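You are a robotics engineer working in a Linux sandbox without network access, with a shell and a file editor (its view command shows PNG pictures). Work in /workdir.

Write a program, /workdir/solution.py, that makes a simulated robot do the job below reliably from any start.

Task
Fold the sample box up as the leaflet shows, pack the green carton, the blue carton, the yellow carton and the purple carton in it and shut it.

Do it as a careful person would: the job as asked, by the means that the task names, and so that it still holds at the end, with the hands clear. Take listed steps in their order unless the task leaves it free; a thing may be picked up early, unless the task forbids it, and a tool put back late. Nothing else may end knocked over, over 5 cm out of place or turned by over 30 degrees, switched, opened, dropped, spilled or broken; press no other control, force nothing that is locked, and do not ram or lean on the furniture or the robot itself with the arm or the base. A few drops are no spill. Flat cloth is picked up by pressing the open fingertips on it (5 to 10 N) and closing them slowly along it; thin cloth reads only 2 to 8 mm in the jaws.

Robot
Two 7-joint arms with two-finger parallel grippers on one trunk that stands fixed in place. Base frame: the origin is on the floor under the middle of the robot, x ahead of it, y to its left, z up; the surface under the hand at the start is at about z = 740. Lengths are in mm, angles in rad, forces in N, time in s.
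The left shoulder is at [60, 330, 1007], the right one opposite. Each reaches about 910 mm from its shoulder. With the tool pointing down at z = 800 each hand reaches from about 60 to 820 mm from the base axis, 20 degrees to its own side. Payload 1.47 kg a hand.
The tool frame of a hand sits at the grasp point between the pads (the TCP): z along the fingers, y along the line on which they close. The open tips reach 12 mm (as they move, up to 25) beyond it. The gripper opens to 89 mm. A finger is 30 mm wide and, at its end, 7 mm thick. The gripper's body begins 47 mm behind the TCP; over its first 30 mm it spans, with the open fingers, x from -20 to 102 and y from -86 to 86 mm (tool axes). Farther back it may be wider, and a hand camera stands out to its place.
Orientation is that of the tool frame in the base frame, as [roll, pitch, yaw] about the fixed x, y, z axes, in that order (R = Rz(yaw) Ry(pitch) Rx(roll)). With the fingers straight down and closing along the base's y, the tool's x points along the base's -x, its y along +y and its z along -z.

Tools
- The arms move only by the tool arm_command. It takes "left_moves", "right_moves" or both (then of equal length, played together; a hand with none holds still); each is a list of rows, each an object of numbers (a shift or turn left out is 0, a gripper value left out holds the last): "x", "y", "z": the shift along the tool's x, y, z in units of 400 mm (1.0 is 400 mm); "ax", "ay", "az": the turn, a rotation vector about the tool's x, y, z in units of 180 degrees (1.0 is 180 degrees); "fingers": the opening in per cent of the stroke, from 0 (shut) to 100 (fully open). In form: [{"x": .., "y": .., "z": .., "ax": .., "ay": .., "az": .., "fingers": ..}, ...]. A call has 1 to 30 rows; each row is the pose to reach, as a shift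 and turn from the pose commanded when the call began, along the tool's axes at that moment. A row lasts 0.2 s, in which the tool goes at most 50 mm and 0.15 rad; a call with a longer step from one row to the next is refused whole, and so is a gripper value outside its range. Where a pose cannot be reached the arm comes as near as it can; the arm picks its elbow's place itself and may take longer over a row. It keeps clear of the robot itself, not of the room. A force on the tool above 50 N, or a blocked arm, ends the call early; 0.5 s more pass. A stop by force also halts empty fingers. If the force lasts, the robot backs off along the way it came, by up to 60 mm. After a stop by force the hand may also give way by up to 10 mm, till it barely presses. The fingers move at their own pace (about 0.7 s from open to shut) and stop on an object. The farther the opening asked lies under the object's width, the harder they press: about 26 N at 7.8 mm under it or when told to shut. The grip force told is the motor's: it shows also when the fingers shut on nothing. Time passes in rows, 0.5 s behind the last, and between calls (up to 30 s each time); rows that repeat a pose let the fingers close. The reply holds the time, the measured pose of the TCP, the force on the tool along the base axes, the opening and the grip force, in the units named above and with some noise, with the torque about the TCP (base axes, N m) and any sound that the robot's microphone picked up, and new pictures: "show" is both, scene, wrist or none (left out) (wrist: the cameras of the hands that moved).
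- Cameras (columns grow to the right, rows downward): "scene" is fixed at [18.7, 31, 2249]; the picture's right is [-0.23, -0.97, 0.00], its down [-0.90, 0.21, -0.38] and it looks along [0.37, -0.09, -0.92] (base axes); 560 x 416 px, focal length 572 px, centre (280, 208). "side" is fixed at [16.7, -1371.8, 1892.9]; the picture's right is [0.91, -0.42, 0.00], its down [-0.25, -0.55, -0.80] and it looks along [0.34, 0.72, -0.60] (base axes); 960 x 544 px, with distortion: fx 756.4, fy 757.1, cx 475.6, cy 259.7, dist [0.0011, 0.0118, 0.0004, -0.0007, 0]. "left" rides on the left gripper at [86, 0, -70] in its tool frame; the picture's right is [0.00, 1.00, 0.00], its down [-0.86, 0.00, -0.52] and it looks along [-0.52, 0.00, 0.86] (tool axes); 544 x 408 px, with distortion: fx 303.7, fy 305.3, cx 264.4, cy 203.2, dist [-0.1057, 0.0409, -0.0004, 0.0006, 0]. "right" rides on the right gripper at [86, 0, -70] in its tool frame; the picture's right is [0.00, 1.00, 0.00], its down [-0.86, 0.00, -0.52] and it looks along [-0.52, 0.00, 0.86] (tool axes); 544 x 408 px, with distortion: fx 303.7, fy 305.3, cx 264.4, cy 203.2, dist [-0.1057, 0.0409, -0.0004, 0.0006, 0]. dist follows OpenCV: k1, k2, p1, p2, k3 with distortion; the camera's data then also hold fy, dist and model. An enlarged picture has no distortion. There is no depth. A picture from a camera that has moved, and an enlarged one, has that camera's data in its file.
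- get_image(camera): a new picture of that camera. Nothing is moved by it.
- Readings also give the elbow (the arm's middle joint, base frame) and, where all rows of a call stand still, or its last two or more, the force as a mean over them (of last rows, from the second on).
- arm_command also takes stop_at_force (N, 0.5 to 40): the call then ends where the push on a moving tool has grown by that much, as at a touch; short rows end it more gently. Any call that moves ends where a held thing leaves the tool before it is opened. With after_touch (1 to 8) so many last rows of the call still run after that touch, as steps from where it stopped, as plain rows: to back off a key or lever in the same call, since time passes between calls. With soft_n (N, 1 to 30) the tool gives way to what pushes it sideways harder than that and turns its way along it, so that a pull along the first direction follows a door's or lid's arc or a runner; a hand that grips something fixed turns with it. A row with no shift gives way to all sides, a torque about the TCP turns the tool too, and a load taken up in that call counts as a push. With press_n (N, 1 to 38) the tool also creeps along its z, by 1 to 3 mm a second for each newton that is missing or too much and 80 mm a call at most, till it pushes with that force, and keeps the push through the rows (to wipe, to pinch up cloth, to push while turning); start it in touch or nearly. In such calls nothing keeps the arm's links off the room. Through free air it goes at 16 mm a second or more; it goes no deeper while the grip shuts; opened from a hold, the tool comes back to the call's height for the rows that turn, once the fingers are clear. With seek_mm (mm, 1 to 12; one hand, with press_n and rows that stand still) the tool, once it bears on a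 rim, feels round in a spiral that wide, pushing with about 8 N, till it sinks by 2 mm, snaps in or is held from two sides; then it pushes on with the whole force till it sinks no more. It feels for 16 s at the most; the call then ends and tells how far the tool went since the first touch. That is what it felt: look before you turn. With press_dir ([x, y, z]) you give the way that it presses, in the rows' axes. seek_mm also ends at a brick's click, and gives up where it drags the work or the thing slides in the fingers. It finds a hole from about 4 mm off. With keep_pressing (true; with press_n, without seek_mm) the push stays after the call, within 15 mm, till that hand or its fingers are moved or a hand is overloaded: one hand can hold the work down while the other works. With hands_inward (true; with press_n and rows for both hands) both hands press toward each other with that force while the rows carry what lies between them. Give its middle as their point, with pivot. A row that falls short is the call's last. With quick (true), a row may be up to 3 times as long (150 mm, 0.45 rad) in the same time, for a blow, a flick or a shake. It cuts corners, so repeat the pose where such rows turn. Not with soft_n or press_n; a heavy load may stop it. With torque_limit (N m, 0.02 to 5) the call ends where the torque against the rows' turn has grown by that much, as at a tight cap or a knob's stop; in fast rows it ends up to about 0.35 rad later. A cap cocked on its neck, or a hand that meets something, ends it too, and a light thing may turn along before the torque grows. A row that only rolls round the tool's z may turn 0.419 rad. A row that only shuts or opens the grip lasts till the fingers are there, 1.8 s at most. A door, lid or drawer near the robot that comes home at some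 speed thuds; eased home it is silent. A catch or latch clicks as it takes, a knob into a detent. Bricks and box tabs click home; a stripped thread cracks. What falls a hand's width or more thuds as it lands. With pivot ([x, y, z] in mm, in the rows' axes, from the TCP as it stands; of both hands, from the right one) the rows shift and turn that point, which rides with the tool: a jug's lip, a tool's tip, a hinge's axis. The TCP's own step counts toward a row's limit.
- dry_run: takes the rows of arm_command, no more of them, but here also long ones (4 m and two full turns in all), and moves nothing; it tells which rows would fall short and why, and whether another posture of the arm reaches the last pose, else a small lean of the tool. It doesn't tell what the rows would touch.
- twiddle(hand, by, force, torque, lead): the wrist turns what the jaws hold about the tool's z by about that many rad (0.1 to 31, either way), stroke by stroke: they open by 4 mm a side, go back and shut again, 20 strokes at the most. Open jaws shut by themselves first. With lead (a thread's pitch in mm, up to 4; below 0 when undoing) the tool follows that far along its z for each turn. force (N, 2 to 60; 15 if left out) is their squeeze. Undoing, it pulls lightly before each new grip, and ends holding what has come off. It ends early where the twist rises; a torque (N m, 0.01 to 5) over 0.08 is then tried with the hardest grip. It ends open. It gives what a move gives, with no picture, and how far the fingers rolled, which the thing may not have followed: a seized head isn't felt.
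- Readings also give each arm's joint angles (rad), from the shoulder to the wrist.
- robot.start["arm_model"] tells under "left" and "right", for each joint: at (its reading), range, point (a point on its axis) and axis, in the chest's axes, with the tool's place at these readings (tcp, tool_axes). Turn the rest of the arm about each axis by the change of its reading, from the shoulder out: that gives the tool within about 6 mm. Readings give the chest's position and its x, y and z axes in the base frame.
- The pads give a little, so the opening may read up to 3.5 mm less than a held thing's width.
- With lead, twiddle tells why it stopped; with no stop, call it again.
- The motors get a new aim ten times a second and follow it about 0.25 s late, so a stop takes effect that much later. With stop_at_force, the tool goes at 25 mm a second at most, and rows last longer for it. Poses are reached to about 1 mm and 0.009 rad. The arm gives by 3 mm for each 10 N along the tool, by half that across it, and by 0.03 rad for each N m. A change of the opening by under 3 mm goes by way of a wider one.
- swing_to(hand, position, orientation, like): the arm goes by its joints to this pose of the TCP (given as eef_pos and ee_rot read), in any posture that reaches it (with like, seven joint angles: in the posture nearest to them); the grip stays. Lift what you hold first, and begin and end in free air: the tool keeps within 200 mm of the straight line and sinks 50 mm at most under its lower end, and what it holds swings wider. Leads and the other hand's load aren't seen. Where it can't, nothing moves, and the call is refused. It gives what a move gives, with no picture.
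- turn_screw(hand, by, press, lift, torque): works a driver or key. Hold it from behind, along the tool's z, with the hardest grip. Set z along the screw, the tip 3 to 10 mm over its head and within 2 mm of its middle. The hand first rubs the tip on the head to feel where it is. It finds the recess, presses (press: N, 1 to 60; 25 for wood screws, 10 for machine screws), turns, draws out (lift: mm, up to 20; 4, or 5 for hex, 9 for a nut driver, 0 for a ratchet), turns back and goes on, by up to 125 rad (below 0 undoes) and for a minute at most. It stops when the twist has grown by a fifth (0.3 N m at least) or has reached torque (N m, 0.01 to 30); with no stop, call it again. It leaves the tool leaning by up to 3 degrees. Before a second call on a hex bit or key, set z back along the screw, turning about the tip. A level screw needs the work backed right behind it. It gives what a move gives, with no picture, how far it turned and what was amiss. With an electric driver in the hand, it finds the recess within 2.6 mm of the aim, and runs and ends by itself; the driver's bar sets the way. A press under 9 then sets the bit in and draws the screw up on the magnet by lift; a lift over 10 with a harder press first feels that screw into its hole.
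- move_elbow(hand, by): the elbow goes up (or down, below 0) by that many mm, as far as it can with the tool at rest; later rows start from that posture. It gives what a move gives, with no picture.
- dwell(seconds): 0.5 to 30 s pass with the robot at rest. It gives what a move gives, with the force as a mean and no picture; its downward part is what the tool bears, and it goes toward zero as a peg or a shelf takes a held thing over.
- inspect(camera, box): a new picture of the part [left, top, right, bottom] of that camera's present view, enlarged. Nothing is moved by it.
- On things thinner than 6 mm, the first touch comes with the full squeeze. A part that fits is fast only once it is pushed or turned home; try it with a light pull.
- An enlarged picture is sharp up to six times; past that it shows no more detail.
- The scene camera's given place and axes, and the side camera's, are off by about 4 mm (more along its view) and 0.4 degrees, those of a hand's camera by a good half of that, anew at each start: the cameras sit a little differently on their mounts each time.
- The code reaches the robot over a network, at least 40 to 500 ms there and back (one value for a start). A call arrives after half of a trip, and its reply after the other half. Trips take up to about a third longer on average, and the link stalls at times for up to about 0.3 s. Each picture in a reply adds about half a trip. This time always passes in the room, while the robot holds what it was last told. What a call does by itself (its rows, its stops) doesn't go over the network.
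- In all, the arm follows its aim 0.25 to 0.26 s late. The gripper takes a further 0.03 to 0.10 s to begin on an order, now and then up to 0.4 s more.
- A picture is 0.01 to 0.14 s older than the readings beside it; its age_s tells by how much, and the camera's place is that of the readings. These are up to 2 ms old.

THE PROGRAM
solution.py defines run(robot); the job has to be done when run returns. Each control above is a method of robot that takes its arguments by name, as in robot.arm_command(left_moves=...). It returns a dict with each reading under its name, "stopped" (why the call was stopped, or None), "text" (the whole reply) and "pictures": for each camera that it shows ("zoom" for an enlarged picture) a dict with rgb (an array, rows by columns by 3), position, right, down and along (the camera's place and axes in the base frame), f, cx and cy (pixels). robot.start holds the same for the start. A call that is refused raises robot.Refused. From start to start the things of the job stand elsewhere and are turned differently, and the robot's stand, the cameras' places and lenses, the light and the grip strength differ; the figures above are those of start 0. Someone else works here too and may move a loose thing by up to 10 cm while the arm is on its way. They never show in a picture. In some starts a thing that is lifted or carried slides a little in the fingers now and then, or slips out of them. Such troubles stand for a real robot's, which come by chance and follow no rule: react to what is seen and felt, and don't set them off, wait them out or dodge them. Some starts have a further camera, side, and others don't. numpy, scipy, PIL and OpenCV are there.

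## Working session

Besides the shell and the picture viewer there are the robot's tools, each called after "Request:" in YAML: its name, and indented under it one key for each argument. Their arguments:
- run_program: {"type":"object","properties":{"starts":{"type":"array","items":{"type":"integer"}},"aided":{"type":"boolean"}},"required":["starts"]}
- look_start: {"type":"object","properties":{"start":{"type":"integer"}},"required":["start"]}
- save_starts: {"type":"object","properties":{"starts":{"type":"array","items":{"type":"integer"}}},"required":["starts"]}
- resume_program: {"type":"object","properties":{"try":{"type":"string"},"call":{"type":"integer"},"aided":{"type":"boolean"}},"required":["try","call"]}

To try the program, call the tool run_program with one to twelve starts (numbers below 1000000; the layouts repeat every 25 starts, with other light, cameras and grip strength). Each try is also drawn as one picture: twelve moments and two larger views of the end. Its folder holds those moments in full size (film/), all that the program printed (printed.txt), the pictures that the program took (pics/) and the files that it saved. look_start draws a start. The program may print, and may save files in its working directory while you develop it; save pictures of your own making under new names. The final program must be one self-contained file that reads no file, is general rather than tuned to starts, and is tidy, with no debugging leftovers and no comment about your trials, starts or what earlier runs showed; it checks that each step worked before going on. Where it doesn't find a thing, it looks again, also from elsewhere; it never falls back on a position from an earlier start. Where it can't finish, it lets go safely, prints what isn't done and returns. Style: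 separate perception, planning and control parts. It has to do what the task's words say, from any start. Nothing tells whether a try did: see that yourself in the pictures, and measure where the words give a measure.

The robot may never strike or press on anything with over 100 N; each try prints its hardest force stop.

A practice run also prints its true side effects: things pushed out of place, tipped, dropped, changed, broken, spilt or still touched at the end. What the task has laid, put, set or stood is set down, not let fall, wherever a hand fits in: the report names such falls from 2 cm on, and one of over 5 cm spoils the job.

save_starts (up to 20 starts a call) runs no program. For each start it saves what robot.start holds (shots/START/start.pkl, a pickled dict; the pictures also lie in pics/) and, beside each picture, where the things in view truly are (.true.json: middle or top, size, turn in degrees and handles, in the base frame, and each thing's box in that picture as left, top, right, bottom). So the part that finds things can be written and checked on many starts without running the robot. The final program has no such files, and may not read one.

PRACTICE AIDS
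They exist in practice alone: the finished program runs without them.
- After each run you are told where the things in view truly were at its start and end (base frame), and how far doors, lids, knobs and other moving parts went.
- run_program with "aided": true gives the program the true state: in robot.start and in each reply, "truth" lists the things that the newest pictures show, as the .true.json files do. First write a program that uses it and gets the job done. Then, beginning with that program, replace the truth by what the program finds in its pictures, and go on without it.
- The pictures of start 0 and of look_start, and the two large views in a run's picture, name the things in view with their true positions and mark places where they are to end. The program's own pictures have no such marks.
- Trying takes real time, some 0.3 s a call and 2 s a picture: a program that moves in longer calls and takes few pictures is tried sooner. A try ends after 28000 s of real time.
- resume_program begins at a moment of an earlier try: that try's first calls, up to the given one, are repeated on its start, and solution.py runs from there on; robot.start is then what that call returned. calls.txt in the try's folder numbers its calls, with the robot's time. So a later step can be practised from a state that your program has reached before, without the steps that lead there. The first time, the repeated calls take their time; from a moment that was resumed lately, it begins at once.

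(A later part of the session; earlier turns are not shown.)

```bash
cd /workdir; cat dev/p5_control.py
```

```text
# =============================================================================
# Control
# =============================================================================

class Kinematics:
    """Joint angles of one arm for a pose, with the elbow kept up."""

    def __init__(self, model, chest, chest_axes):
        self.at, self.range = vec(*model["at"]), np.array(model["range"])
        self.points = np.array(model["point"]) @ chest_axes + chest
        self.axes = np.array(model["axis"]) @ chest_axes
        self.tcp = np.array(model["tcp"]) @ chest_axes + chest
        self.tool = (np.array(model["tool_axes"]) @ chest_axes).T

    def forward(self, q):
        p, R = self.tcp, self.tool
        for i in range(6, -1, -1):
            turn = Rotation.from_rotvec(unit(self.axes[i]) * (q[i] - self.at[i])).as_matrix()
            p, R = self.points[i] + turn @ (p - self.points[i]), turn @ R
        return p, R

    def inverse(self, pose):
        def error(q):
            p, R = self.forward(q)
            return np.r_[p - pose.p, 200 * Rotation.from_matrix(R @ pose.R.T).as_rotvec(), 5 * q[2]]

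        return least_squares(error, vec(0, 0, 0, 1.8, 0, 1.2, 0), bounds=self.range.T).x


class Arms:
    """Moves the hands through absolute poses and keeps the latest readings."""

    def __init__(self, robot):
        start = robot.start
        self.robot, self.reading, self.clicks = robot, dict(start), 0
        self.kinematics = {h: Kinematics(start["arm_model"][h], vec(*start["chest position"]),
                                         np.array(start["chest axes"])) for h in HANDS}
        self.aim = {h: self.pose(h) for h in HANDS}

    def pose(self, hand):
        R = Rotation.from_euler("xyz", self.reading[hand + "_ee_rot"]).as_matrix()
        return Pose(self.reading[hand + "_eef_pos"], R)

    def force(self, hand):
        return vec(*self.reading[hand + "_force"])

    def width(self, hand):
        return self.reading[hand + "_width"]

    def fingertip(self, hand, pad=None):
        pose, width = self.pose(hand), self.width(hand)
        p = pose.p + pose.R[:, 2] * tip_reach(width)
        if pad is not None:
            p += pose.R[:, 1] * np.sign(pose.R[:, 1] @ vec(pad)) * width / 2
        return p

    def solids(self, looking):
        """Rough shapes of what may hide the bench from a hand's camera."""
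        solids = []
        for hand in HANDS:
            pose, gap, tip = self.pose(hand), self.width(hand) / 2, tip_reach(self.width(hand))
            shapes = [np.vstack([cuboid((-15, gap, tip), (15, gap + 7, tip)),
                                 cuboid((-17, gap, tip - 45), (17, gap + 22, tip - 45))]),
                      np.vstack([cuboid((-19, gap, tip - 35), (19, gap + 24, tip - 35)),
                                 cuboid((-20, 12, -47), (20, gap / 2 + 55, -47))])]
            shapes += [shape * (1, -1, 1) for shape in shapes]
            if hand != looking:
                shapes += [cuboid((-45, -55, -z - 50), (45, 55, -z)) for z in range(47, 250, 50)]
                shapes += [cuboid((0, -22, -115), (108, 22, -50)), cuboid((-55, -18, -118), (0, 18, -72))]
                forearm = np.linspace(pose.p - WRIST * pose.R[:, 2], self.reading[hand + "_elbow"], 6)
                solids += [cuboid(p - 55, p + 55) for p in forearm]
            solids += [pose.p + shape @ pose.R.T for shape in shapes]
        return solids

    def take(self, reply):
        self.reading.update(reply)
        self.clicks += sum(line.count("click") for line in re.findall(r"heard.*", reply["text"]))
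        return reply

    def wait(self, seconds):
        self.take(self.robot.dwell(seconds=seconds))

    def swing(self, hand, pose):
        """Go by the joints, into the elbow-up posture. Returns whether the robot agreed."""
        try:
            self.take(self.robot.swing_to(hand=hand, position=pose.p.tolist(),
                                          orientation=Rotation.from_matrix(pose.R).as_euler("xyz").tolist(),
                                          like=self.kinematics[hand].inverse(pose).tolist()))
        except self.robot.Refused:
            return False
        self.settle(hand)
        return True

    def move(self, paths, step=48.0, rest=0, carrying=False, **options):
        """Play {hand: pose or list of poses} together, at most step mm a row, and rest for some rows.
        Card that springs out from between the fingers ends a call and resets both aims; unless
        something is being carried, the move then goes on. Returns whether a wanted touch ended it."""
        rows = self._rows(paths, step, rest)
        while any(rows.values()):
            part = {h: r[:30] for h, r in rows.items()}
            moves = {h + "_moves": [self._row(self.aim[h], pose) for pose in r] for h, r in part.items()}
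            reply = self.take(self.robot.arm_command(**moves, **options))
            if reply["stopped"]:
                meant = dict(self.aim)
                self.settle(*HANDS)
                slipped = "left the tool" in reply["stopped"]
                if "stop_at_force" in options and not slipped:
                    return True
                if carrying or not slipped:
                    raise Setback(reply["stopped"])
                done = int(re.search(r"row (\d+)", reply["text"]).group(1))
                left = {h: r[min(done, len(r) - 1):] for h, r in rows.items()}
                for hand in set(HANDS) - set(rows):
                    self.move({hand: meant[hand]}, step=8)
            else:
                self.aim.update({h: r[-1] for h, r in part.items()})
                for hand, short in re.findall(r"(\w+) hand out of reach[^:]*: rows? ([\d, ]+)", reply["text"]):
                    if hand in part and str(len(part[hand])) in re.findall(r"\d+", short):
                        self.settle(hand)
                left = {h: r[30:] for h, r in rows.items()}
            rows = self._rows(left, step + 0.01, 0)
        return False

    def settle(self, *hands):
        """Take the measured pose as the commanded one."""
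        self.aim.update({h: self.pose(h) for h in hands})

    def _rows(self, paths, step, rest):
        paths = {h: p if isinstance(p, list) else [p] for h, p in paths.items()}
        last = {h: self.aim[h] for h in paths}
        rows = {h: [] for h in paths}
        for i in range(max(map(len, paths.values()))):
            goal = {h: p[min(i, len(p) - 1)] for h, p in paths.items()}
            turns = {h: Rotation.from_matrix(last[h].R.T @ goal[h].R).as_rotvec() for h in paths}
            count = max(1, *(math.ceil(max(np.linalg.norm(goal[h].p - last[h].p) / step,
                                           np.linalg.norm(turns[h]) / 0.145) - 1e-6) for h in paths))
            for h in paths:
                for k in np.arange(1, count + 1) / count:
                    rows[h].append(Pose(last[h].p + k * (goal[h].p - last[h].p),
                                        last[h].R @ Rotation.from_rotvec(k * turns[h]).as_matrix(), goal[h].width))
            last = goal
        return {h: r + r[-1:] * rest for h, r in rows.items()}

    @staticmethod
    def _row(origin, pose):
        shift = origin.R.T @ (pose.p - origin.p) / 400
        turn = Rotation.from_matrix(origin.R.T @ pose.R).as_rotvec() / math.pi
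        row = dict(zip(("x", "y", "z", "ax", "ay", "az"), np.r_[shift, turn].tolist()))
        if pose.width is not None:
            row["fingers"] = float(np.clip(100 * pose.width / STROKE, 0, 100))
        return row


class Hold:
    """Shut fingers that press a panel on the bench. The aim lies deeper by what the arm gives."""

    def __init__(self, box, at, axes):
        self.box, self.at, self.axes, self.load = box, at, axes, 0.0

    def pose(self, load, height=0.0):
        give = vec(0, -0.17, -0.58) - 0.27 * self.axes[:, 2] * (1, 1, 0)
        return self.box.tip(vec(*self.at, CARD + 9 * abs(self.axes[2, 0]) + height) + load * give, self.axes, 0)


class Hands(Arms):
    """Going about over the bench, holding the box down, sliding it, and carrying cartons."""

    CARRY_HEIGHT = 45

    def __init__(self, robot):
        super().__init__(robot)
        self.holds, self.load = {}, None

    def route(self, hand, goal, clearance):
        """Up, across with the fingertips this high, and down; the wrist turns the way it can."""
        up, over = self.aim[hand].opened(None).at_least(clearance), goal.at_least(clearance)
        turn = wrap(azimuth(wrist_offset(hand, over)) - azimuth(wrist_offset(hand, up))) \
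            + heading(hand, over) - heading(hand, up)
        half = rot_z(turn / 2) @ up.R
        tilt = Rotation.from_matrix(rot_z(-turn / 2) @ over.R @ half.T).as_rotvec()
        middle = Pose((up.p + over.p) / 2, Rotation.from_rotvec(tilt / 2).as_matrix() @ half, goal.width)
        slow = goal.at_least(min(clearance, 48))
        count = math.ceil((slow.p[2] - goal.p[2]) / 14)
        return [up, middle, over, slow] + [slow.shifted((goal.p - slow.p) * (k + 1) / count) for k in range(count)]

    def travel(self, goals, clearance=110, carrying=False):
        self.move({h: self.route(h, goal, clearance) for h, goal in goals.items()}, rest=1, carrying=carrying)
        if any(np.linalg.norm(self.pose(h).p - goal.p) > 12 for h, goal in goals.items()):
            raise Setback("a hand did not get where it was sent")
        self.settle(*goals)

    def retire(self, *hands):
        """Let go and wait aside."""
        for hand in hands:
            self.release(hand)
        hands = [h for h in hands if np.linalg.norm(self.aim[h].p - rest_pose(h).p) > 20]
        if hands:
            self.move({h: self.route(h, rest_pose(h), 175) for h in hands})
            self.settle(*hands)
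        for hand in hands:
            if abs(self.reading[hand + "_joint angles"][2]) > 0.9 and not self.holds and not self.load:
                self.swing(hand, rest_pose(hand))

    def back_off(self):
        """After a setback: put a carton back, ease off the box, open the hands a little and lift them."""
        load, self.load = self.load, None
        if load and self._has(load[0]):
            self.move({load[0].hand: self.aim[load[0].hand].at_least(self.CARRY_HEIGHT)}, step=20)
            self.carry(*load[:2])
            self.put(*load, 10)
        for hand in list(self.holds):
            self.release(hand)
        self.move({h: self.aim[h].opened(self.width(h) + 12) for h in HANDS})
        self.move({h: self.aim[h].at_least(90) for h in HANDS}, step=12)
        self.retire(*HANDS)

    def hold(self, hand, hold, force):
        self.release(hand)
        self.travel({hand: hold.pose(0, 11)})
        if self.force(hand)[2] > 6:
            raise Setback("something is in the way of the holding hand")
        self.holds[hand], hold.load = hold, 0.7 * force
        self.move({hand: [hold.pose(0), hold.pose(hold.load)]}, step=5, rest=2)
        self.bear(hand, force)

    def bear(self, hand, force):
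        hold = self.holds[hand]
        hold.load = min(hold.load + force - self.force(hand)[2], force + 12)
        self.move({hand: hold.pose(hold.load)}, step=4, rest=2)

    def holds_at(self, hand, at):
        return hand in self.holds and self.holds[hand].at == at

    def release(self, hand):
        if hand in self.holds:
            hold = self.holds.pop(hand)
            self.move({hand: [hold.pose(0), hold.pose(0, 12)]}, step=6)

    def slide(self, drag):
        first, last = drag.frames[0], drag.frames[-1]
        self.travel({h: drag.pose(h, first, 12, 8) for h in HANDS})
        self.move({h: [drag.pose(h, first, gap, 0) for gap in (12, -6)] for h in HANDS}, step=4, rest=2)
        pushes = [self.force(h) @ first.R @ out for h, (_, out) in drag.grips.items()]
        if min(pushes) < 2.5:
            raise Setback("the box is not between the hands")
        self.move({h: [drag.pose(h, frame, -6, 2) for frame in drag.frames] + [drag.pose(h, last, -6, 0.5)]
                   for h in HANDS}, step=25)
        self.move({h: [drag.pose(h, last, 1, 0.5), drag.pose(h, last, 10, 1)] for h in HANDS}, step=25)

    def pick(self, grip, carton, floor):
        hand = grip.hand
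        self.travel({hand: grip.pose(carton, floor + 24, 18)}, 60)
        if self.move({hand: grip.pose(carton, floor, 18)}, step=5, stop_at_force=5):
            raise Setback("the fingers came down on something")
        self.move({hand: grip.pose(carton, floor, -8)}, rest=1)
        self._check_held(grip)
        self.load = grip, carton, floor
        self.move({hand: grip.pose(carton, self.CARRY_HEIGHT, -8)}, step=20, carrying=True)
        self._check_held(grip)

    def _has(self, grip):
        return -4.5 < self.width(grip.hand) - grip.span < 3

    def _check_held(self, grip):
        if not self._has(grip):
            raise Setback("the carton is not in the fingers")

    def carry(self, grip, frame):
        self.travel({grip.hand: grip.pose(frame, self.CARRY_HEIGHT, -8)}, 0, carrying=True)
        self._check_held(grip)

    def put(self, grip, frame, floor, gap):
        """Set the carton down and let go. If it meets something on the way, lift it and return False."""
        hand, down = grip.hand, grip.pose(frame, floor - 0.5, -8)
        self.move({hand: down}, step=4, carrying=True, stop_at_force=5)
        if self.pose(hand).p[2] > down.p[2] + 11:
            self.move({hand: grip.pose(frame, self.CARRY_HEIGHT, -8)}, step=20, carrying=True)
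            return False
        self.load = None
        self.move({hand: self.aim[hand].opened(grip.span + gap)})
        self.move({hand: self.aim[hand].at_least(50)}, step=20)
        return True


class Folder(Hands):
    """The strokes that fold the box, in its frame. A crease keeps about half of the angle that it
    is bent to, so panels are folded well past where they are to stay."""

    def push_edge(self, hand, box, pad, out, force):
        """Press a pad on a cut edge with this force; pad(depth) is its pose. Returns the depth."""
        self.move({hand: [pad(-9), pad(force)]}, step=4, rest=2)
        return force + np.clip(force - self.force(hand) @ box.R @ out, -3, 3)

    def pry(self, hand, box, hinge, out, length, camera):
        """Lift a flat panel: the pad on its edge takes it up by friction."""
        def pad(distance, z):
            return box.tip(vec(*hinge, z) + out * distance, leaning(out, 6, camera), 45, out)

        self.travel({hand: pad(length + 9, 8)})
        depth = self.push_edge(hand, box, lambda d: pad(length - d, -0.4), out, 12)
        self.move({hand: [pad(length * cosd(a) - depth, length * sind(a) - 3 * sind(a) ** 2 - 0.3)
                          for a in range(0, 57, 4)] + [pad(length - 6, 0.77 * length)]}, step=4)

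    def fold_over(self, hand, box, hinge, out, radius, camera, angle, seconds, approach):
        """Get under a raised panel, take it over to this angle and keep it there for a while."""
        def pad(distance, z):
            return box.tip(vec(*hinge, z) + out * distance, leaning(out, 6, camera), 45, out)

        if approach:
            self.travel({hand: pad(radius + 16, 40)})
        arc = [pad(radius * cosd(a) + 1.5 * sind(a), 1.5 + radius * sind(a) - 1.5 * cosd(a))
               for a in np.linspace(22, angle, 16)]
        self.move({hand: [pad(radius + 14, 25), pad(radius + 14, 3), pad(radius + 3, 3)] + arc}, step=8)
        self.wait(seconds)
        way_out = [(-0.8, 0.8), (-0.3, 1.2), (0.5, 1.3), (1, 2.5)][angle < 150:]
        self.move({hand: [pad(radius * d, radius * z) for d, z in way_out]}, step=12)

    def fold_ear(self, hand, box, end):
        """Sweep an ear round to the inside and pinch it against its side wall."""
        def pad(x, y, z=9, width=32):
            return box.tip((SIGN[hand] * x, end * y, z), leaning(X, 0, Y), width, -SIGN[hand] * X)

        self.travel({hand: pad(158, 90)}, 60)
        self.move({hand: [pad(*p) for p in ((125, 95), (105, 95), (92, 88), (82, 76), (77, 66), (77, 26))]}, step=9)
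        self.move({hand: [pad(109 - w, 26, 9, w) for w in (27, 21.5, 16, 11)]}, rest=3)
        self.move({hand: [pad(109 - w, 26, 9, w) for w in (16, 21.5, 27, 32)] + [pad(77, 26, 60)]}, step=15)

    def raise_front(self, box):
        """From beyond the bench's edge, stand the front wall up and bend its top inward."""
        def pad(y, z, lean=15):
            return box.tip((45, y, z), leaning(-Y, lean, X), 56, -Y)

        self.travel({"right": pad(-143, 12)})
        self.move({"right": [pad(-142, 2), pad(-139, -7), pad(-131, -7)]}, step=4, rest=1)
        way = ((-129.5, 2), (-126, 12), (-121, 21), (-113, 31), (-102, 41), (-88, 49), (-74, 55, 10), (-58, 59, 5),
               (-45, 58, 0), (-35, 51, 0), (-28, 43, 0), (-25, 37, 0))
        self.move({"right": [pad(*p) for p in way]}, step=7, rest=4)
        self.move({"right": [pad(-30, 50, 0), pad(-45, 66, 0), pad(-75, 72, 0), pad(-90, 100, 0)]}, step=15)

    def roll_front(self, box):
        """Hook the inner wall down and draw it toward the front wall till its tabs are over the slots.
        Returns whether the two walls came together."""
        def pad(y, z, width=50, lean=28):
            return box.tip((50, y, z), leaning(-Y, lean, -X), width, Y)

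        self.travel({"right": pad(-100, 62)})
        way = ((-75, 66), (-56, 66), (-40, 60), (-29, 50), (-24, 38, 46, 22), (-24, 29, 44, 10), (-26, 20, 44, -2),
               (-30, 11, 42, -15), (-35, 5, 38, -15))
        self.move({"right": [pad(*p) for p in way]}, step=5, rest=2)
        for y, z in ((-58, 9), (-62, 10), (-66, 11), (-70, 12), (-73, 13), (-76, 14)):
            self.move({"right": pad(y, z, 0, -15)}, step=5, rest=2)
            if self.width("right") < 14:
                break
        self.move({"right": pad(-56, 9, 0, 0)}, step=5, rest=2)
        drawn = self.width("right") < 15
        self.move({"right": [pad(-45, 10, 22, 0), pad(-45, 70, 22, 0)]}, step=15)
        return drawn

    def seat_front(self, box):
        def tips(z):
            return box.tip((50, -54, z), leaning(X, 0, -X), 0)

        self.travel({"right": tips(46)}, 60)
        self.move({"right": tips(25)}, step=4, rest=2)
        self.move({"right": tips(50)}, step=8)

    def pry_lid(self, box):
        """Lift lid and back wall together by the far edge of the right wing."""
        out, camera, radius = rot_z(-12) @ Y, rot_z(-12) @ X, 133.8

        def pad(x, y, z, lean=0):
            return box.tip((x, y, z), leaning(out, lean, camera), 50, out, -X)

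        def on_edge(angle, depth, dz):
            return pad(111 - 0.25 * max(depth, 0), 59 + radius * cosd(angle) - depth, radius * sind(angle) + dz,
                       6 * max(0, 1 - angle / 50))

        self.travel({"right": on_edge(0, -9, 8)})
        depth = self.push_edge("right", box, lambda d: on_edge(0, d, -1.5), out, 9)
        self.move({"right": [on_edge(a, depth * (1 - a / 100), -18 * (a / 90) ** 2)
                             for a in (0, 1, 3, 6, 10, 15, 20, 26, 32, 38, 44, 50, 58, 66, 74, 82)]}, step=20, rest=2)
        self.move({"right": [pad(110, 130, 95), pad(112, 160, 80), pad(185, 165, 85)]}, step=35)

    def raise_back(self, box, edge):
        """Stand the lid up, draw the back wall upright by the flap, then lay the lid out flat with
        the flap held upright, which creases it. Returns whether the flap is still in the fingers."""
        def pad(y, z, width, lean=0):
            return box.tip((70, y, z), leaning(-Y, lean, X), width, Y)

        def pinch(z):
            self.move({"right": [pad(62, z, w) for w in (60, 40, 20, 8, 0) if w < self.width("right") + 2]}, rest=3)
            return self.width("right") > 1.8

        sweep = [(222, 72), (195, 76), (172, 92), (148, 106), (120, 118), (90, 123), (62, 124)]
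        first = max(0, sum(y > edge[0] + 38 for y, _ in sweep[:5]) - 1)
        self.travel({"right": pad(*sweep[first], 85)}, 175)
        self.move({"right": [pad(y, z, 85) for y, z in sweep[first + 1:]]}, step=25, rest=1)
        if not pinch(124):
            return False
        self.move({"right": pad(40, 124, 0, 10)}, step=3, rest=10, press_n=7, press_dir=[0, 0, -1])
        self.settle("right")
        self.move({"right": self.aim["right"].opened(14)})
        self.move({"right": pad(62, 132, 40)}, step=12, rest=1)
        self.settle("right")
        if not pinch(132):
            return False
        radii = {a: 141 - 17 * sind(a) ** 2 for a in range(77, -1, -11)}
        self.move({"right": [pad(59 + r * cosd(a), 9 + r * sind(a), 0) for a, r in radii.items()]}, step=30, rest=1)
        return self.width("right") > 1.8

    def crease_flap(self, box):
        """Let go of the upright flap and tip it over a little further."""
        def pad(angle, radius, width=45, lean=6, x=35):
            point = (x, 202.1 + radius * cosd(angle) + 1.5 * sind(angle), 1.5 + radius * sind(angle) - 1.5 * cosd(angle))
            return box.tip(point, leaning(Y, lean, X), width, Y)

        self.move({"right": self.aim["right"].opened(14)})
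        self.move({"right": [pad(90, 8, 15, 0, 70), pad(90, 14, 30, 0, 70), pad(90, 18, 45, 0, 70), pad(90, 18)]}, step=15)
        self.move({"right": [pad(a, 22) for a in np.linspace(100, 128, 4)]}, step=8, rest=1)
        self.move({"right": [pad(100, 24), pad(70, 28), pad(50, 36), pad(80, 65)]}, step=12)


class Closer:
    """Shuts the lid with the right hand, while the left keeps the box from sliding."""

    ACROSS, GAP, AJAR = 22, 38.0, 21

    def __init__(self, hands, box):
        self.hands, self.box = hands, box

    def spanning(self, far, near, shift=0.0):
        """The pose with the two fingertips at these Y and Z."""
        lean = azimuth(far - near)
        return self.box.tip((self.ACROSS, far[0] + shift, far[1]), leaning(-Y, lean, X), np.linalg.norm(far - near), Y)

    def on_lid(self, opening, near, shift=0.0):
        """The near fingertip at this Y and Z, the far one on top of the lid."""
        offset = vec(near) - lid_point(0, -1.5, opening)
        along, under = offset @ (-cosd(opening), sind(opening)), offset @ (-sind(opening), -cosd(opening))
        far = lid_point(along - math.sqrt(self.GAP ** 2 - under ** 2), -1.5, opening)
        return self.spanning(far, vec(near), shift)

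    def front_stop(self, y):
        return self.box.tip((-15, y, 26), rot(X, 12) @ leaning(-X, 25, -Y), 0, corner=Y)

    def back_stop(self, y):
        return self.box.tip((self.ACROSS + 12, y, 14), leaning(-X, 30, Y), 0, corner=-Y)

    def swing_over(self, edge):
        """Bring the lid over from behind till it is just ajar and the wings are inside the walls."""
        def behind(angle):
            point = (self.ACROSS, 52.5 + 141 * cosd(angle) + angle / 18.75, 141 * sind(angle) - 12.5 - angle / 15)
            return self.box.tip(point, leaning(Y, 6 * max(0, 1 - angle / 50), X), 80, Y)

        def over(opening):
            far = lid_point(86, -1.5, opening)
            return self.spanning(far, far - (62, 0))

        hands, box = self.hands, self.box
        first = max(16, azimuth(edge - (59, 0)) - 20)
        start = behind(first)
        start = start.shifted(box.R @ Y * max(0, edge[0] + 31 - 52.5 - 141 * cosd(first)))
        hands.travel({"right": start, "left": self.front_stop(-71).shifted(box.R @ (-20, 0, 30))}, max(110, edge[1] + 45))
        hands.move({"left": [self.front_stop(-70), self.front_stop(-62)], "right": [start, behind(first)]}, step=6)
        hands.move({"right": [behind(a) for a in (20, 25, 32, 40, 48, 56, 64, 72, 80, 86) if a > first]}, step=22, rest=1)
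        for openings in ((80, 70, 60, 50, 40), (30, self.AJAR)):
            hands.move({"right": [over(e) for e in openings]}, step=12, rest=2)
            if np.linalg.norm(hands.force("right")) > 9:
                raise Setback("the lid is caught on its way down")

    def back_up(self):
        """Move the left hand from the front wall round to the back wall."""
        hands, box = self.hands, self.box
        out = self.front_stop(-72).shifted(box.R @ (-5, 0, 4))
        aside = box.tip((-230, -20, 170), leaning(X, 0, X), 0)
        behind = [self.back_stop(y).shifted(box.R @ (x, 0, z)) for x, y, z in ((-184, 110, 116), (-74, 85, 36), (0, 72, 0))]
        hands.move({"left": [out, out.shifted(box.R @ (-100, -8, 80)), aside] + behind}, rest=1)
        hands.settle("left")
        hands.move({"left": self.back_stop(60.5)}, step=4, rest=1)

    def tuck(self):
        """Bend the flap in with the near finger, lower it behind the front wall and press the lid home."""
        hands, box, ajar = self.hands, self.box, self.AJAR
        far = lid_point(70, -1.5, ajar)
        hands.move({"right": [self.spanning(far, lid_point(146, 0, ajar)), self.spanning(far, lid_point(135, 18, ajar)),
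                              self.on_lid(ajar, lid_point(122, 18, ajar))]}, step=8, rest=1)
        shift, flap = 2.0, lid_point(103.5, 18, ajar)
        for _ in range(3):
            hands.move({"right": self.on_lid(ajar, flap, shift), "left": self.back_stop(58.5)}, step=4, rest=2)
            pushed_back = box.from_base(hands.fingertip("left"))[1] - FINGER_WIDTH / 2 - 60.5
            lack = flap[0] + pushed_back - box.from_base(hands.fingertip("right", box.R @ -Y))[1]
            if abs(lack) < 1:
                break
            shift += np.clip(lack, -4, 5)
        hands.move({"right": [self.on_lid(e, lid_point(103.5, 18, e), shift) for e in (16, 12.5)]}, step=4, rest=1)
        for opening, near in ((9, (-47, 41)), (6, (-54, 41.5)), (3, (-57, 45)), (0, (-57, 47))):
            pushing = opening > 7
            hands.move({"right": self.on_lid(opening, near, shift * pushing),
                        "left": self.back_stop(58.5 if pushing else 60)}, step=4, rest=2)
            if hands.force("right")[2] > 14:
                break
        hands.wait(4)
        hands.move({"right": hands.aim["right"].shifted(0, 0, 25)}, step=5)
        away = [self.back_stop(y).shifted(box.R @ (x, 0, z)) for x, y, z in ((0, 75, 0), (-94, 90, 86), (-230, 60, 150))]
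        hands.move({"left": away}, step=25)
```

```bash
cd /workdir; cat dev/p6_job.py; cat dev/hooks.py; cat dev/b.sh
```

```text
# =============================================================================
# The job
# =============================================================================

SURVEYS = [[(430, 170, 17), (660, 170, 32)], [(340, 260, 12), (560, 280, 25)], [(520, 130, 20), (730, 240, 35)]]
LID_PARTS = ("lid", "flap", "left wing", "right wing")
FRONT_LOCKED = {"front": 89, "top": 92, "inner": 86}
FRONT_STATES = [FRONT_LOCKED] + [{"front": a, "top": 0.8 * a, "inner": 0.2 * a} for a in range(70, -1, -10)]
LID_STATES = [{"back": a, "lid": b} for a, b in ((87, 92), (85, 75), (75, 70), (62, 58), (52, 50), (45, 38), (38, 28), (28, 28),
                                                 (20, 27), (14, 26), (12, 20), (10, 15), (6, 10), (3, 5), (0, 0))]
LID_LOOSE = {"back": 6, "lid": 8}


class Job:
    """What is known of the scene, and the steps. A step returns whether it is seen to be done."""

    def __init__(self, robot):
        self.hands = Folder(robot)
        self.mounts = {hand: np.zeros(6) for hand in HANDS}
        self.overview, self.bench, self.box, self.lost = [], None, None, False
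        self.folds, self.cartons, self.packed = {}, {}, []

    def steps(self):
        return [("find the box and the cartons", self.take_stock),
                ("lay the blank out at the front of the bench", self.lay_out),
                *[(f"fold the {h} side up", partial(self.fold_side, h)) for h in HANDS[::-1]],
                *[(f"fold the {h} ears in", partial(self.fold_ears, h)) for h in HANDS],
                ("roll the front wall into its slots", self.fold_front),
                ("fold the back wall up", self.fold_back),
                ("fold the flap", self.fold_flap),
                *[(f"fold the {h} wing", partial(self.fold_wing, h)) for h in HANDS[::-1]],
                *[(f"pack the {name} carton", partial(self.pack, name)) for name in SLOTS],
                ("shut the lid", self.shut)]

    def attempt(self, step, tries=5):
        reason = "it was not seen to work"
        for count in range(tries):
            try:
                if self.lost:
                    self.find_box_again(count)
                if step(count):
                    return
            except Setback as setback:
                reason = str(setback)
                self.hands.back_off()
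        raise Trouble(reason)

    # ---- looking ----

    def picture(self, hand):
        reply = self.hands.take(self.hands.robot.get_image(camera=hand))
        return View(hand, reply["pictures"][hand], self.mounts[hand], self.hands.solids(hand))

    def survey(self, count):
        views = []
        for x, y, tilt in SURVEYS[count % len(SURVEYS)]:
            self.hands.travel({h: gaze((x, -SIGN[h] * y, TABLE_Z), 520, tilt) for h in HANDS}, 175)
            views += [self.picture(hand) for hand in HANDS]
        return views

    def locate_box(self, views, yaws):
        frame = search_box(views, self.folds, yaws)
        seen = frame and BoxSighting(views, frame, self.folds, LID_LOOSE if self.folds.get("back") else {})
        if not (seen and seen.sure):
            raise Setback("the box was not found")
        self.box, self.folds, self.lost = seen.frame, seen.folds, False

    def find_box_again(self, count):
        self.hands.retire(*HANDS)
        self.locate_box(self.survey(count - 1), self.box.yaw + np.arange(-45, 46, 3))

    def find_carton_again(self, name):
        views = []
        for count in range(len(SURVEYS)):
            views += self.survey(count)
            found = find_carton(views, name, self.bench)
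            if found:
                return found
        raise Trouble(f"the {name} carton was not found")

    def sight(self, hand, states=({},), loose=None, parts=PANELS, ahead=47, roll=15):
        """Look at the box with one hand and bring its frame and folds up to date. Returns the picture."""
        if OTHER[hand] not in self.hands.holds and not self.hands.load:
            self.hands.retire(OTHER[hand])
        target, views = self.box.to_base((0, ahead, 0)), []
        tilt = np.interp(target[0], (350, 550), (10, 22))
        for pose in (gaze(target, 360, tilt, SIGN[hand] * roll), gaze(target, 420, tilt + 10, SIGN[hand] * (roll + 8))):
            self.hands.travel({hand: pose}, self.clearance())
            views.append(self.picture(hand))
            folds = likeliest_folds(views, self.box, [{**self.folds, **state} for state in states])
            seen = BoxSighting(views, self.box, folds, loose or {}, parts)
            if seen.sure:
                self.box, self.folds = seen.frame, seen.folds
                return views[-1]
        self.lost = True
        raise Setback("the box is not where it was")

    def clearance(self):
        return max(90, np.vstack(list(self.box_solids()))[:, 2].max() - TABLE_Z + 25)

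    def box_solids(self):
        return box_solids(self.box, self.folds).values()

    def other_cartons(self, name):
        return [carton_solid(frame) for other, frame in self.cartons.items() if other != name]

    def standing_panels(self):
        return [solid for solid in self.box_solids() if solid[:, 2].max() > TABLE_Z + 7]

    # ---- getting ready ----

    def take_stock(self, count):
        for hand in HANDS * 2 if count == 0 else ():
            ready = Pose((380, -330 * SIGN[hand], 1100), leaning(-X, 17, X))
            if abs(heading(hand, self.hands.pose(hand))) > 30 or np.linalg.norm(self.hands.pose(hand).p - ready.p) > 20:
                self.hands.swing(hand, ready)
        self.overview = self.overview[-4:] + self.survey(count)
        self.bench = Bench(self.overview)
        self.locate_box(self.overview, range(-180, 180, 3))
        self.cartons = {name: find_carton(self.overview, name, self.bench) for name in SLOTS}
        if None in self.cartons.values():
            return False
        self.bench.account_for([*self.box_solids(), *self.other_cartons(None)])
        return True

    def lay_out(self, count):
        self.align()
        views = []
        for hand in HANDS:
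            self.hands.retire(OTHER[hand])
            s, target = SIGN[hand], self.box.to_base(MIDDLE)
            for distance, tilt, roll, turn in ((420, 17, 0, 0), (370, 5, 0, 80), (310, 8, 20, -45)):
                self.hands.travel({hand: gaze(target, distance + 20 * count, tilt, s * roll, s * turn)})
                views.append(self.picture(hand))
        mounts = calibrate_cameras(views, self.box)
        if not mounts:
            self.sight("right")
            return False
        self.mounts = mounts
        self.box = BoxSighting(views, self.box, {}, {}).frame
        return True

    def align(self):
        """Slide the box to where it is folded, unless it is there; cartons in the way are put aside."""
        goal = work_frame(self.bench)
        slack = (25, 25, 10) if self.folds.get("front", 0) > 80 else (6.5, 25, 4)
        for _ in range(8):
            off = np.abs((self.box.x - goal.x - 1.5, self.box.y - goal.y, wrap(self.box.yaw - goal.yaw)))
            edges = WALL_EDGES if self.folds.get("right side", 0) > 60 else FLAT_EDGES
            drags = [] if (off < slack).all() else plan_drags(self.box, goal, self.bench, edges)
            zone = working_zone(self.bench, goal, [solid for drag in drags for solid in drag.swept(self.folds)])
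            in_the_way = [name for name, frame in self.cartons.items() if name not in self.packed
                          and (self.bench.plan.footprint([carton_solid(frame)]) & zone).any()]
            for name in in_the_way:
                self.park(name, zone)
            if not drags:
                return
            if not in_the_way:
                self.hands.retire(*HANDS)
                self.lost = True
                self.hands.slide(drags[0])
                self.box, self.lost = drags[0].frames[-1], False
            self.sight("left" if self.box.y > goal.y + 1 else "right")
        raise Trouble("the box could not be brought to the front of the bench")

    # ---- folding ----

    def hold_floor(self, hand, at, axes, force, **how):
        """Hold the floor down with one hand, and see with the other where the box has come to lie."""
        self.align()
        if not self.hands.holds_at(hand, at):
            self.hands.retire(OTHER[hand])
            self.hands.hold(hand, Hold(self.box, at, axes), force)
            self.sight(OTHER[hand], **how)

    def hold_tray(self, hand, y):
        self.hold_floor(hand, (35 * SIGN[hand], y), leaning(SIGN[hand] * X, 22, Y), 24)

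    def hold_lid(self, hand, force):
        at = (52 * SIGN[hand], 137)
        if self.hands.holds_at(hand, at):
            self.hands.bear(hand, force)
        else:
            self.hands.hold(hand, Hold(self.box, at, leaning(SIGN[hand] * X, 12, SIGN[hand] * X)), force)
        self.folds.update(back=0, lid=0)

    def fold_up(self, hand, panel, hinge, length, radius, angle):
        out, flat = SIGN[hand] * X, self.folds.get(panel, 0) < 17
        if flat:
            self.hands.pry(hand, self.box, hinge, out, length, Y)
        self.hands.fold_over(hand, self.box, hinge, out, radius, Y, angle, 6, not flat)

    def fold_side(self, hand, count):
        side, ears = f"{hand} side", [f"{hand} back ear", f"{hand} front ear"]
        self.hold_tray(OTHER[hand], 0)
        self.fold_up(hand, side, (106.5 * SIGN[hand], 0), 35.1, 29, 176)
        states = [{side: a, **dict.fromkeys(ears, -42 if a > 60 else 0)} for a in range(94, -1, -6)]
        self.sight(hand, states, {side: 5, **dict.fromkeys(ears, 15)})
        return self.folds[side] > 86

    def fold_ears(self, hand, count):
        ears = {f"{hand} back ear": 1, f"{hand} front ear": -1}
        self.hold_tray(OTHER[hand], 0 if hand == "left" else 20)
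        for ear, end in ears.items():
            if self.folds[ear] < 75:
                self.hands.fold_ear(hand, self.box, end)
        states = [dict(zip(ears, angles)) for angles in itertools.product((91, 30, 0, -42), repeat=2)]
        self.sight(hand, states, {f"{hand} side": 4})
        return all(self.folds[ear] > 75 for ear in ears)

    def fold_front(self, count):
        hands = self.hands
        self.hold_tray("left", 20)
        if self.folds.get("front", 0) < 30:
            hands.raise_front(self.box)
            self.sight("right", FRONT_STATES[1:], {"front": 8, "top": 15})
            if self.folds["front"] < 30:
                return False
        clicks = hands.clicks
        hands.bear("left", 36)
        if hands.roll_front(self.box):
            for _ in range(2):
                hands.seat_front(self.box)
                if hands.clicks > clicks:
                    break
        self.sight("right", FRONT_STATES, {"front": 5})
        return self.folds["front"] > 80

    def fold_back(self, count):
        hands, lid = self.hands, {"states": LID_STATES[4:], "loose": LID_LOOSE}
        self.hold_floor("left", (-30, -22), leaning(-X, 12, -X), 30, **lid)
        if lid_edge(self.folds)[1] < 60:
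            hands.pry_lid(self.box)
            self.sight("right", **lid)
            if lid_edge(self.folds)[1] < 60:
                return False
        if not hands.raise_back(self.box, lid_edge(self.folds)):
            hands.move({"right": hands.aim["right"].opened(60)})
            hands.move({"right": hands.aim["right"].at_least(190)})
            self.sight("right", **lid)
            return False
        self.hold_lid("left", 14)
        hands.crease_flap(self.box)
        self.folds["flap"] = 52
        return True

    def sight_lid(self, hand, panel, angles):
        self.sight(hand, [{panel: a} for a in angles], {panel: 6}, LID_PARTS, 140, 12)

    def fold_flap(self, count):
        self.hold_lid("left", 31)
        if count:
            self.hands.fold_over("right", self.box, (35, 202.1), Y, 22, X, 118 + 10 * count, 1, True)
        self.sight_lid("right", "flap", range(92, 0, -8))
        return self.folds["flap"] > 35

    def fold_wing(self, hand, count):
        wing = f"{hand} wing"
        ready = self.hands.holds_at(OTHER[hand], (-52 * SIGN[hand], 137))
        self.hold_lid(OTHER[hand], 31)
        if not ready:
            self.hands.release(hand)
            self.sight_lid(hand, wing, [self.folds.get(wing, 0)])
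        self.fold_up(hand, wing, (102 * SIGN[hand], 155), 27, 22, 167 + 4 * count)
        self.sight_lid(hand, wing, range(96, -1, -6))
        return self.folds[wing] > 86

    # ---- packing ----

    def floor_under(self, carton):
        return CARD * (np.abs(self.box.from_base(carton.origin))[:2] < (105, 57)).all()

    def take_up(self, name, plan):
        """Hover over a carton, see how it lies now and pick it up. plan(carton) gives the grip and
        the place to take it to, and these are returned."""
        for _ in range(4):
            carton = self.cartons[name]
            grip, place = plan(carton)
            self.hands.retire(OTHER[grip.hand])
            self.hands.travel({grip.hand: grip.pose(carton, 80, 18)}, self.clearance())
            view = self.picture(grip.hand)
            seen = (carton_shows(view, name, carton) and fit_carton([view], carton)) or find_carton([view], name, self.bench)
            near = seen and math.hypot(seen.x - carton.x, seen.y - carton.y) < 12 and abs(wrap(seen.yaw - carton.yaw, 180)) < 12
            seen = seen or self.find_carton_again(name)
            self.cartons[name] = Frame(seen.x, seen.y, carton.yaw + wrap(seen.yaw - carton.yaw, 180))
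            if near:
                self.hands.pick(grip, self.cartons[name], self.floor_under(seen))
                return grip, place
        raise Setback(f"the {name} carton is not where it was")

    def park(self, name, zone):
        grip, place = self.take_up(name, lambda carton: plan_parking(
            carton, self.other_cartons(name), self.standing_panels(), self.bench, zone))
        self.hands.carry(grip, place)
        if not self.hands.put(grip, place, 0, 18):
            raise Setback("the place for a carton is not free")
        self.cartons[name] = place

    def packing_plan(self, name, carton):
        grips = carton_grips(carton, self.other_cartons(name) + self.standing_panels(), self.bench, (0, 180))
        return (grips[0], None) if grips else None

    def pack(self, name, count):
        hands = self.hands
        if hands.holds or self.folds["back"] == 0:
            hands.retire(*HANDS)
            self.sight("right", LID_STATES[4:-1], LID_LOOSE)
        if not self.packed:
            self.align()
        if not self.packing_plan(name, self.cartons[name]):
            self.park(name, working_zone(self.bench, self.box, []))
        grip, _ = self.take_up(name, lambda carton: self.packing_plan(name, carton) or self.give_way(name))
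        across = self.box.from_base(self.cartons[name].origin)[0]
        slot = slot_frame(self.box, name, grip)
        hands.carry(grip, Frame(*self.box.to_base((math.copysign(210, across), 0, 0))[:2], slot.yaw))
        self.picture(grip.hand)
        if (across > 0) == (grip.hand == "right"):
            self.sight(OTHER[grip.hand], loose=LID_LOOSE)
            hands.retire(OTHER[grip.hand])
        slot = slot_frame(self.box, name, grip)
        hands.carry(grip, slot)
        if not hands.put(grip, slot, CARD, 6):
            raise Setback(f"the {name} carton does not go into its place")
        self.cartons[name] = slot
        if not carton_shows(self.sight(grip.hand, loose=LID_LOOSE, ahead=20, roll=8), name, slot_frame(self.box, name)):
            return False
        self.packed.append(name)
        return True

    @staticmethod
    def give_way(name):
        raise Setback(f"the {name} carton can't be taken by its ends")

    def shut(self, count):
        if count:
            self.sight("right", LID_STATES, LID_LOOSE)
        self.hands.retire(*HANDS)
        closer = Closer(self.hands, self.box)
        closer.swing_over(lid_edge(self.folds))
        closer.back_up()
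        closer.tuck()
        self.folds.update(LID_STATES[0])
        self.hands.retire("left")
        self.sight("right", LID_STATES, {"lid": 5, "back": 1}, ahead=10, roll=45)
        self.hands.retire(*HANDS)
        return self.folds["back"] + self.folds["lid"] > 174


def run(robot):
    job = Job(robot)
    steps = job.steps()
    for index, (what, step) in enumerate(steps):
        try:
            job.attempt(step)
        except (Trouble, robot.Refused) as trouble:
            print(f"Could not {what}: {trouble}.")
            print("Not done: " + "; ".join(text for text, _ in steps[index:]) + ".")
            with contextlib.suppress(Trouble, robot.Refused):
                job.hands.back_off()
            return
    print("The box is folded, packed and shut.")


# ---- dev hooks ----
import sys, pickle, time, traceback
np.set_printoptions(precision=1, suppress=True, linewidth=220)
_LOG = open('log.txt', 'w', buffering=1); _REC = []; _S = {'n': 0, 'truth': {}, 'fresh': set(), 't': 0, 'job': None}
def log(*a): print('%4d %5.0f' % (_S['n'], _S['t']), *a, file=_LOG)
_TN = {'front': 'front wall', 'top': 'wall top', 'inner': 'inner wall', 'back': 'back wall', 'flap': 'lid flap', 'left wing': 'left lid wing', 'right wing': 'right lid wing'}
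def _ab(k): return {'lid': 'lid', 'flap': 'fl', 'front': 'fw', 'top': 'wt', 'inner': 'iw', 'back': 'bw'}.get(k) or ''.join(w[0] for w in k.split())
def _tbox():
    T = _S['truth']
    if 'sample box' not in T: return None
    t = T['sample box']; c = vec(*t['centre'][:2]); y0 = t['yaw']
    P = [((0, 0), c)] if 'sample box' in _S['fresh'] else []
    pts = (('left side', (-106.5, 0)), ('right side', (106.5, 0)), ('front wall', (0, -59)), ('back wall', (0, 59)))
    if t['tilt'] > 8: P = []; pts = (('lid', (0, 94.1)), ('lid flap', (0, 202.1)))
    P += [(p, vec(*T[k]['pivot'][:2])) for k, p in pts if k in _S['fresh']]
    if not P: return None
    f = lambda v: np.r_[np.concatenate([rot_z(v[2])[:2, :2] @ vec(p) + v[:2] - q for p, q in P]), v[2] - y0]
    return Frame(*least_squares(f, [c[0], c[1], y0]).x)
class _Proxy:
    def __init__(s, r): s.r = r; s.start = r.start; s.Refused = r.Refused
    def __getattr__(s, name):
        def call(**k):
            _S['n'] += 1
            st = [f.name for f in traceback.extract_stack()[:-1] if f.name not in ('move', '<lambda>', 'attempt', 'run', '_attempt', '_run', '<listcomp>', '<module>') and f.filename == __file_name__]
            try: r = getattr(s.r, name)(**k)
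            except s.Refused as e: log('REFUSED', name, e); raise
            _S['t'] = r.get('time_s', _S['t'])
            if r.get('truth'):
                new = {t['name'].replace('sample box ', ''): t for t in r['truth']}; _S['truth'].update(new); _S['fresh'] = set(new)
            j = _S['job']
            if name != 'get_image' and j:
                j.hands.reading.update(r); B = j.box or Frame(0, 0, 0); out = []
                for h in HANDS:
                    mv = h + '_moves' in k or k.get('hand') == h
                    if mv: out.append('%s tip %s F %s w %.1f q %s' % (h[0].upper(), B.from_base(j.hands.fingertip(h)), j.hands.force(h) @ B.R, j.hands.width(h), vec(*r[h + '_joint angles'])[[1, 2, 6]]))
                    elif h in j.hands.holds or np.linalg.norm(j.hands.force(h)) > 3: out.append('(%s F %s)' % (h[0], j.hands.force(h) @ B.R))
                log('  .', '/'.join(st[-2:]), name if name != 'arm_command' else '', ' '.join(out))
            for l in r['text'].split('\n'):
                if not l.startswith(('time_s', 'left_', 'right_', 'chest', 'left joints', 'right joints')) and 'times; it has' not in l and 'stops so far' not in l and l.strip() and l.strip() != 'taken': log('  !', l[:220])
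            return r
        return call
__file_name__ = _Proxy.__init__.__code__.co_filename
_vi = View.__init__
def _view(s, camera, picture, mount, hidden):
    _vi(s, camera, picture, mount, hidden); s.n = _S['n']
    _REC.append(('view', s.n, camera, mount.copy(), [h.astype(np.float32) for h in hidden], {k: dict(_S['truth'][k]) for k in _S['fresh']}))
View.__init__ = _view
_bs = BoxSighting.__init__
def _sight(s, views, frame, folds, loose, parts=PANELS):
    _bs(s, views, frame, folds, loose, parts); T = _tbox()
    err = '?' if T is None else vec(*T.from_base(s.frame.to_base((0, 47 if len(parts) > 5 else 150, 0)))[:2] - (0, 47 if len(parts) > 5 else 150), wrap(s.frame.yaw - T.yaw))
    a = []
    for k in PANELS:
        t = _S['truth'].get(_TN.get(k, k)) if _TN.get(k, k) in _S['fresh'] else None
        e = s.folds.get(k, 0)
        if k in loose or (t and 'now' in t and abs(t['now'] - e) > 4): a.append('%s=%.0f/%s' % (_ab(k), e, '%.0f' % t['now'] if t else '?'))
    log('SEE', 'ok' if s.sure else 'UNSURE', 'at %.0f %.0f %.1f' % (s.frame.x, s.frame.y, s.frame.yaw), 'moved', s.fit.values[:3], 'err', err, 'n %d sh %.2f st %.3f db %.2f' % (s.fit.support, s.fit.share, s.stray, s.fit.doubt[:2].max()), ' '.join(a))
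    _REC.append(('box', [v.n for v in views], (frame.x, frame.y, frame.yaw), dict(folds), dict(loose), list(parts), T and (T.x, T.y, T.yaw)))
BoxSighting.__init__ = _sight
def _cerr(name, c):
    t = _S['truth'].get(name + ' carton')
    return None if not c else ('%.0f %.0f %.0f' % (c.x, c.y, c.yaw), t and vec(c.x - t['centre'][0], c.y - t['centre'][1], wrap(c.yaw - t['yaw'], 180)), t and (t['centre'][2], t['tilt']))
_fc = find_carton
def find_carton(views, name, bench):
    c = _fc(views, name, bench); log('FIND', name, _cerr(name, c)); return c
_cs = carton_shows
def carton_shows(view, name, frame):
    r = _cs(view, name, frame); log('SHOWS', name, r, _cerr(name, frame)); _REC.append(('shows', view.n, name, (frame.x, frame.y, frame.yaw))); return r
_pk = Hands.pick
def _pick(s, grip, carton, floor):
    name = [n for n, c in _S['job'].cartons.items() if c is carton][0]; log('PICK', name, grip.hand, grip.span, _cerr(name, carton)); return _pk(s, grip, carton, floor)
Hands.pick = _pick
_af = Bench.account_for
def _acc(s, solids):
    _af(s, solids)
    if solids: log('BENCH front %.1f left %.0f right %.0f back %.0f' % (s.front, s.left, s.right, s.back))
Bench.account_for = _acc
_at = Job.attempt
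def _attempt(s, step, tries=5):
    _S['job'] = s; name = getattr(step, 'func', step).__name__ + ' ' + ' '.join(getattr(step, 'args', ()))
    if name.strip() == STOP_AT: raise Trouble('dev stop')
    def wrapped(count):
        log('STEP', name, count)
        if count: print('retry', name, count, 't', _S['t'])
        try: r = step(count)
        except Trouble as e: log('SETBACK', e); print(' setback', e); raise
        if not r: log('NOT DONE', name)
        return r
    return _at(s, wrapped, min(tries, MAX_TRIES))
Job.attempt = _attempt
_run0 = run
def run(robot):
    try: _run0(_Proxy(robot))
    except Exception: log(traceback.format_exc()); print(traceback.format_exc()[-600:])
    finally: pickle.dump(_REC, open('rec.pkl', 'wb'))
# usage: b.sh [final | STOP_AT MAX_TRIES]
cd /workdir; cat dev/p[1-6]_*.py > solution.py
if [ "$1" != final ]; then cat dev/hooks.py >> solution.py; echo "STOP_AT='$1'; MAX_TRIES=${2:-3}" >> solution.py; fi
python3 -m py_compile solution.py
```

```bash
cd /workdir; sh dev/b.sh '' 2
```

```text
(no output)
```

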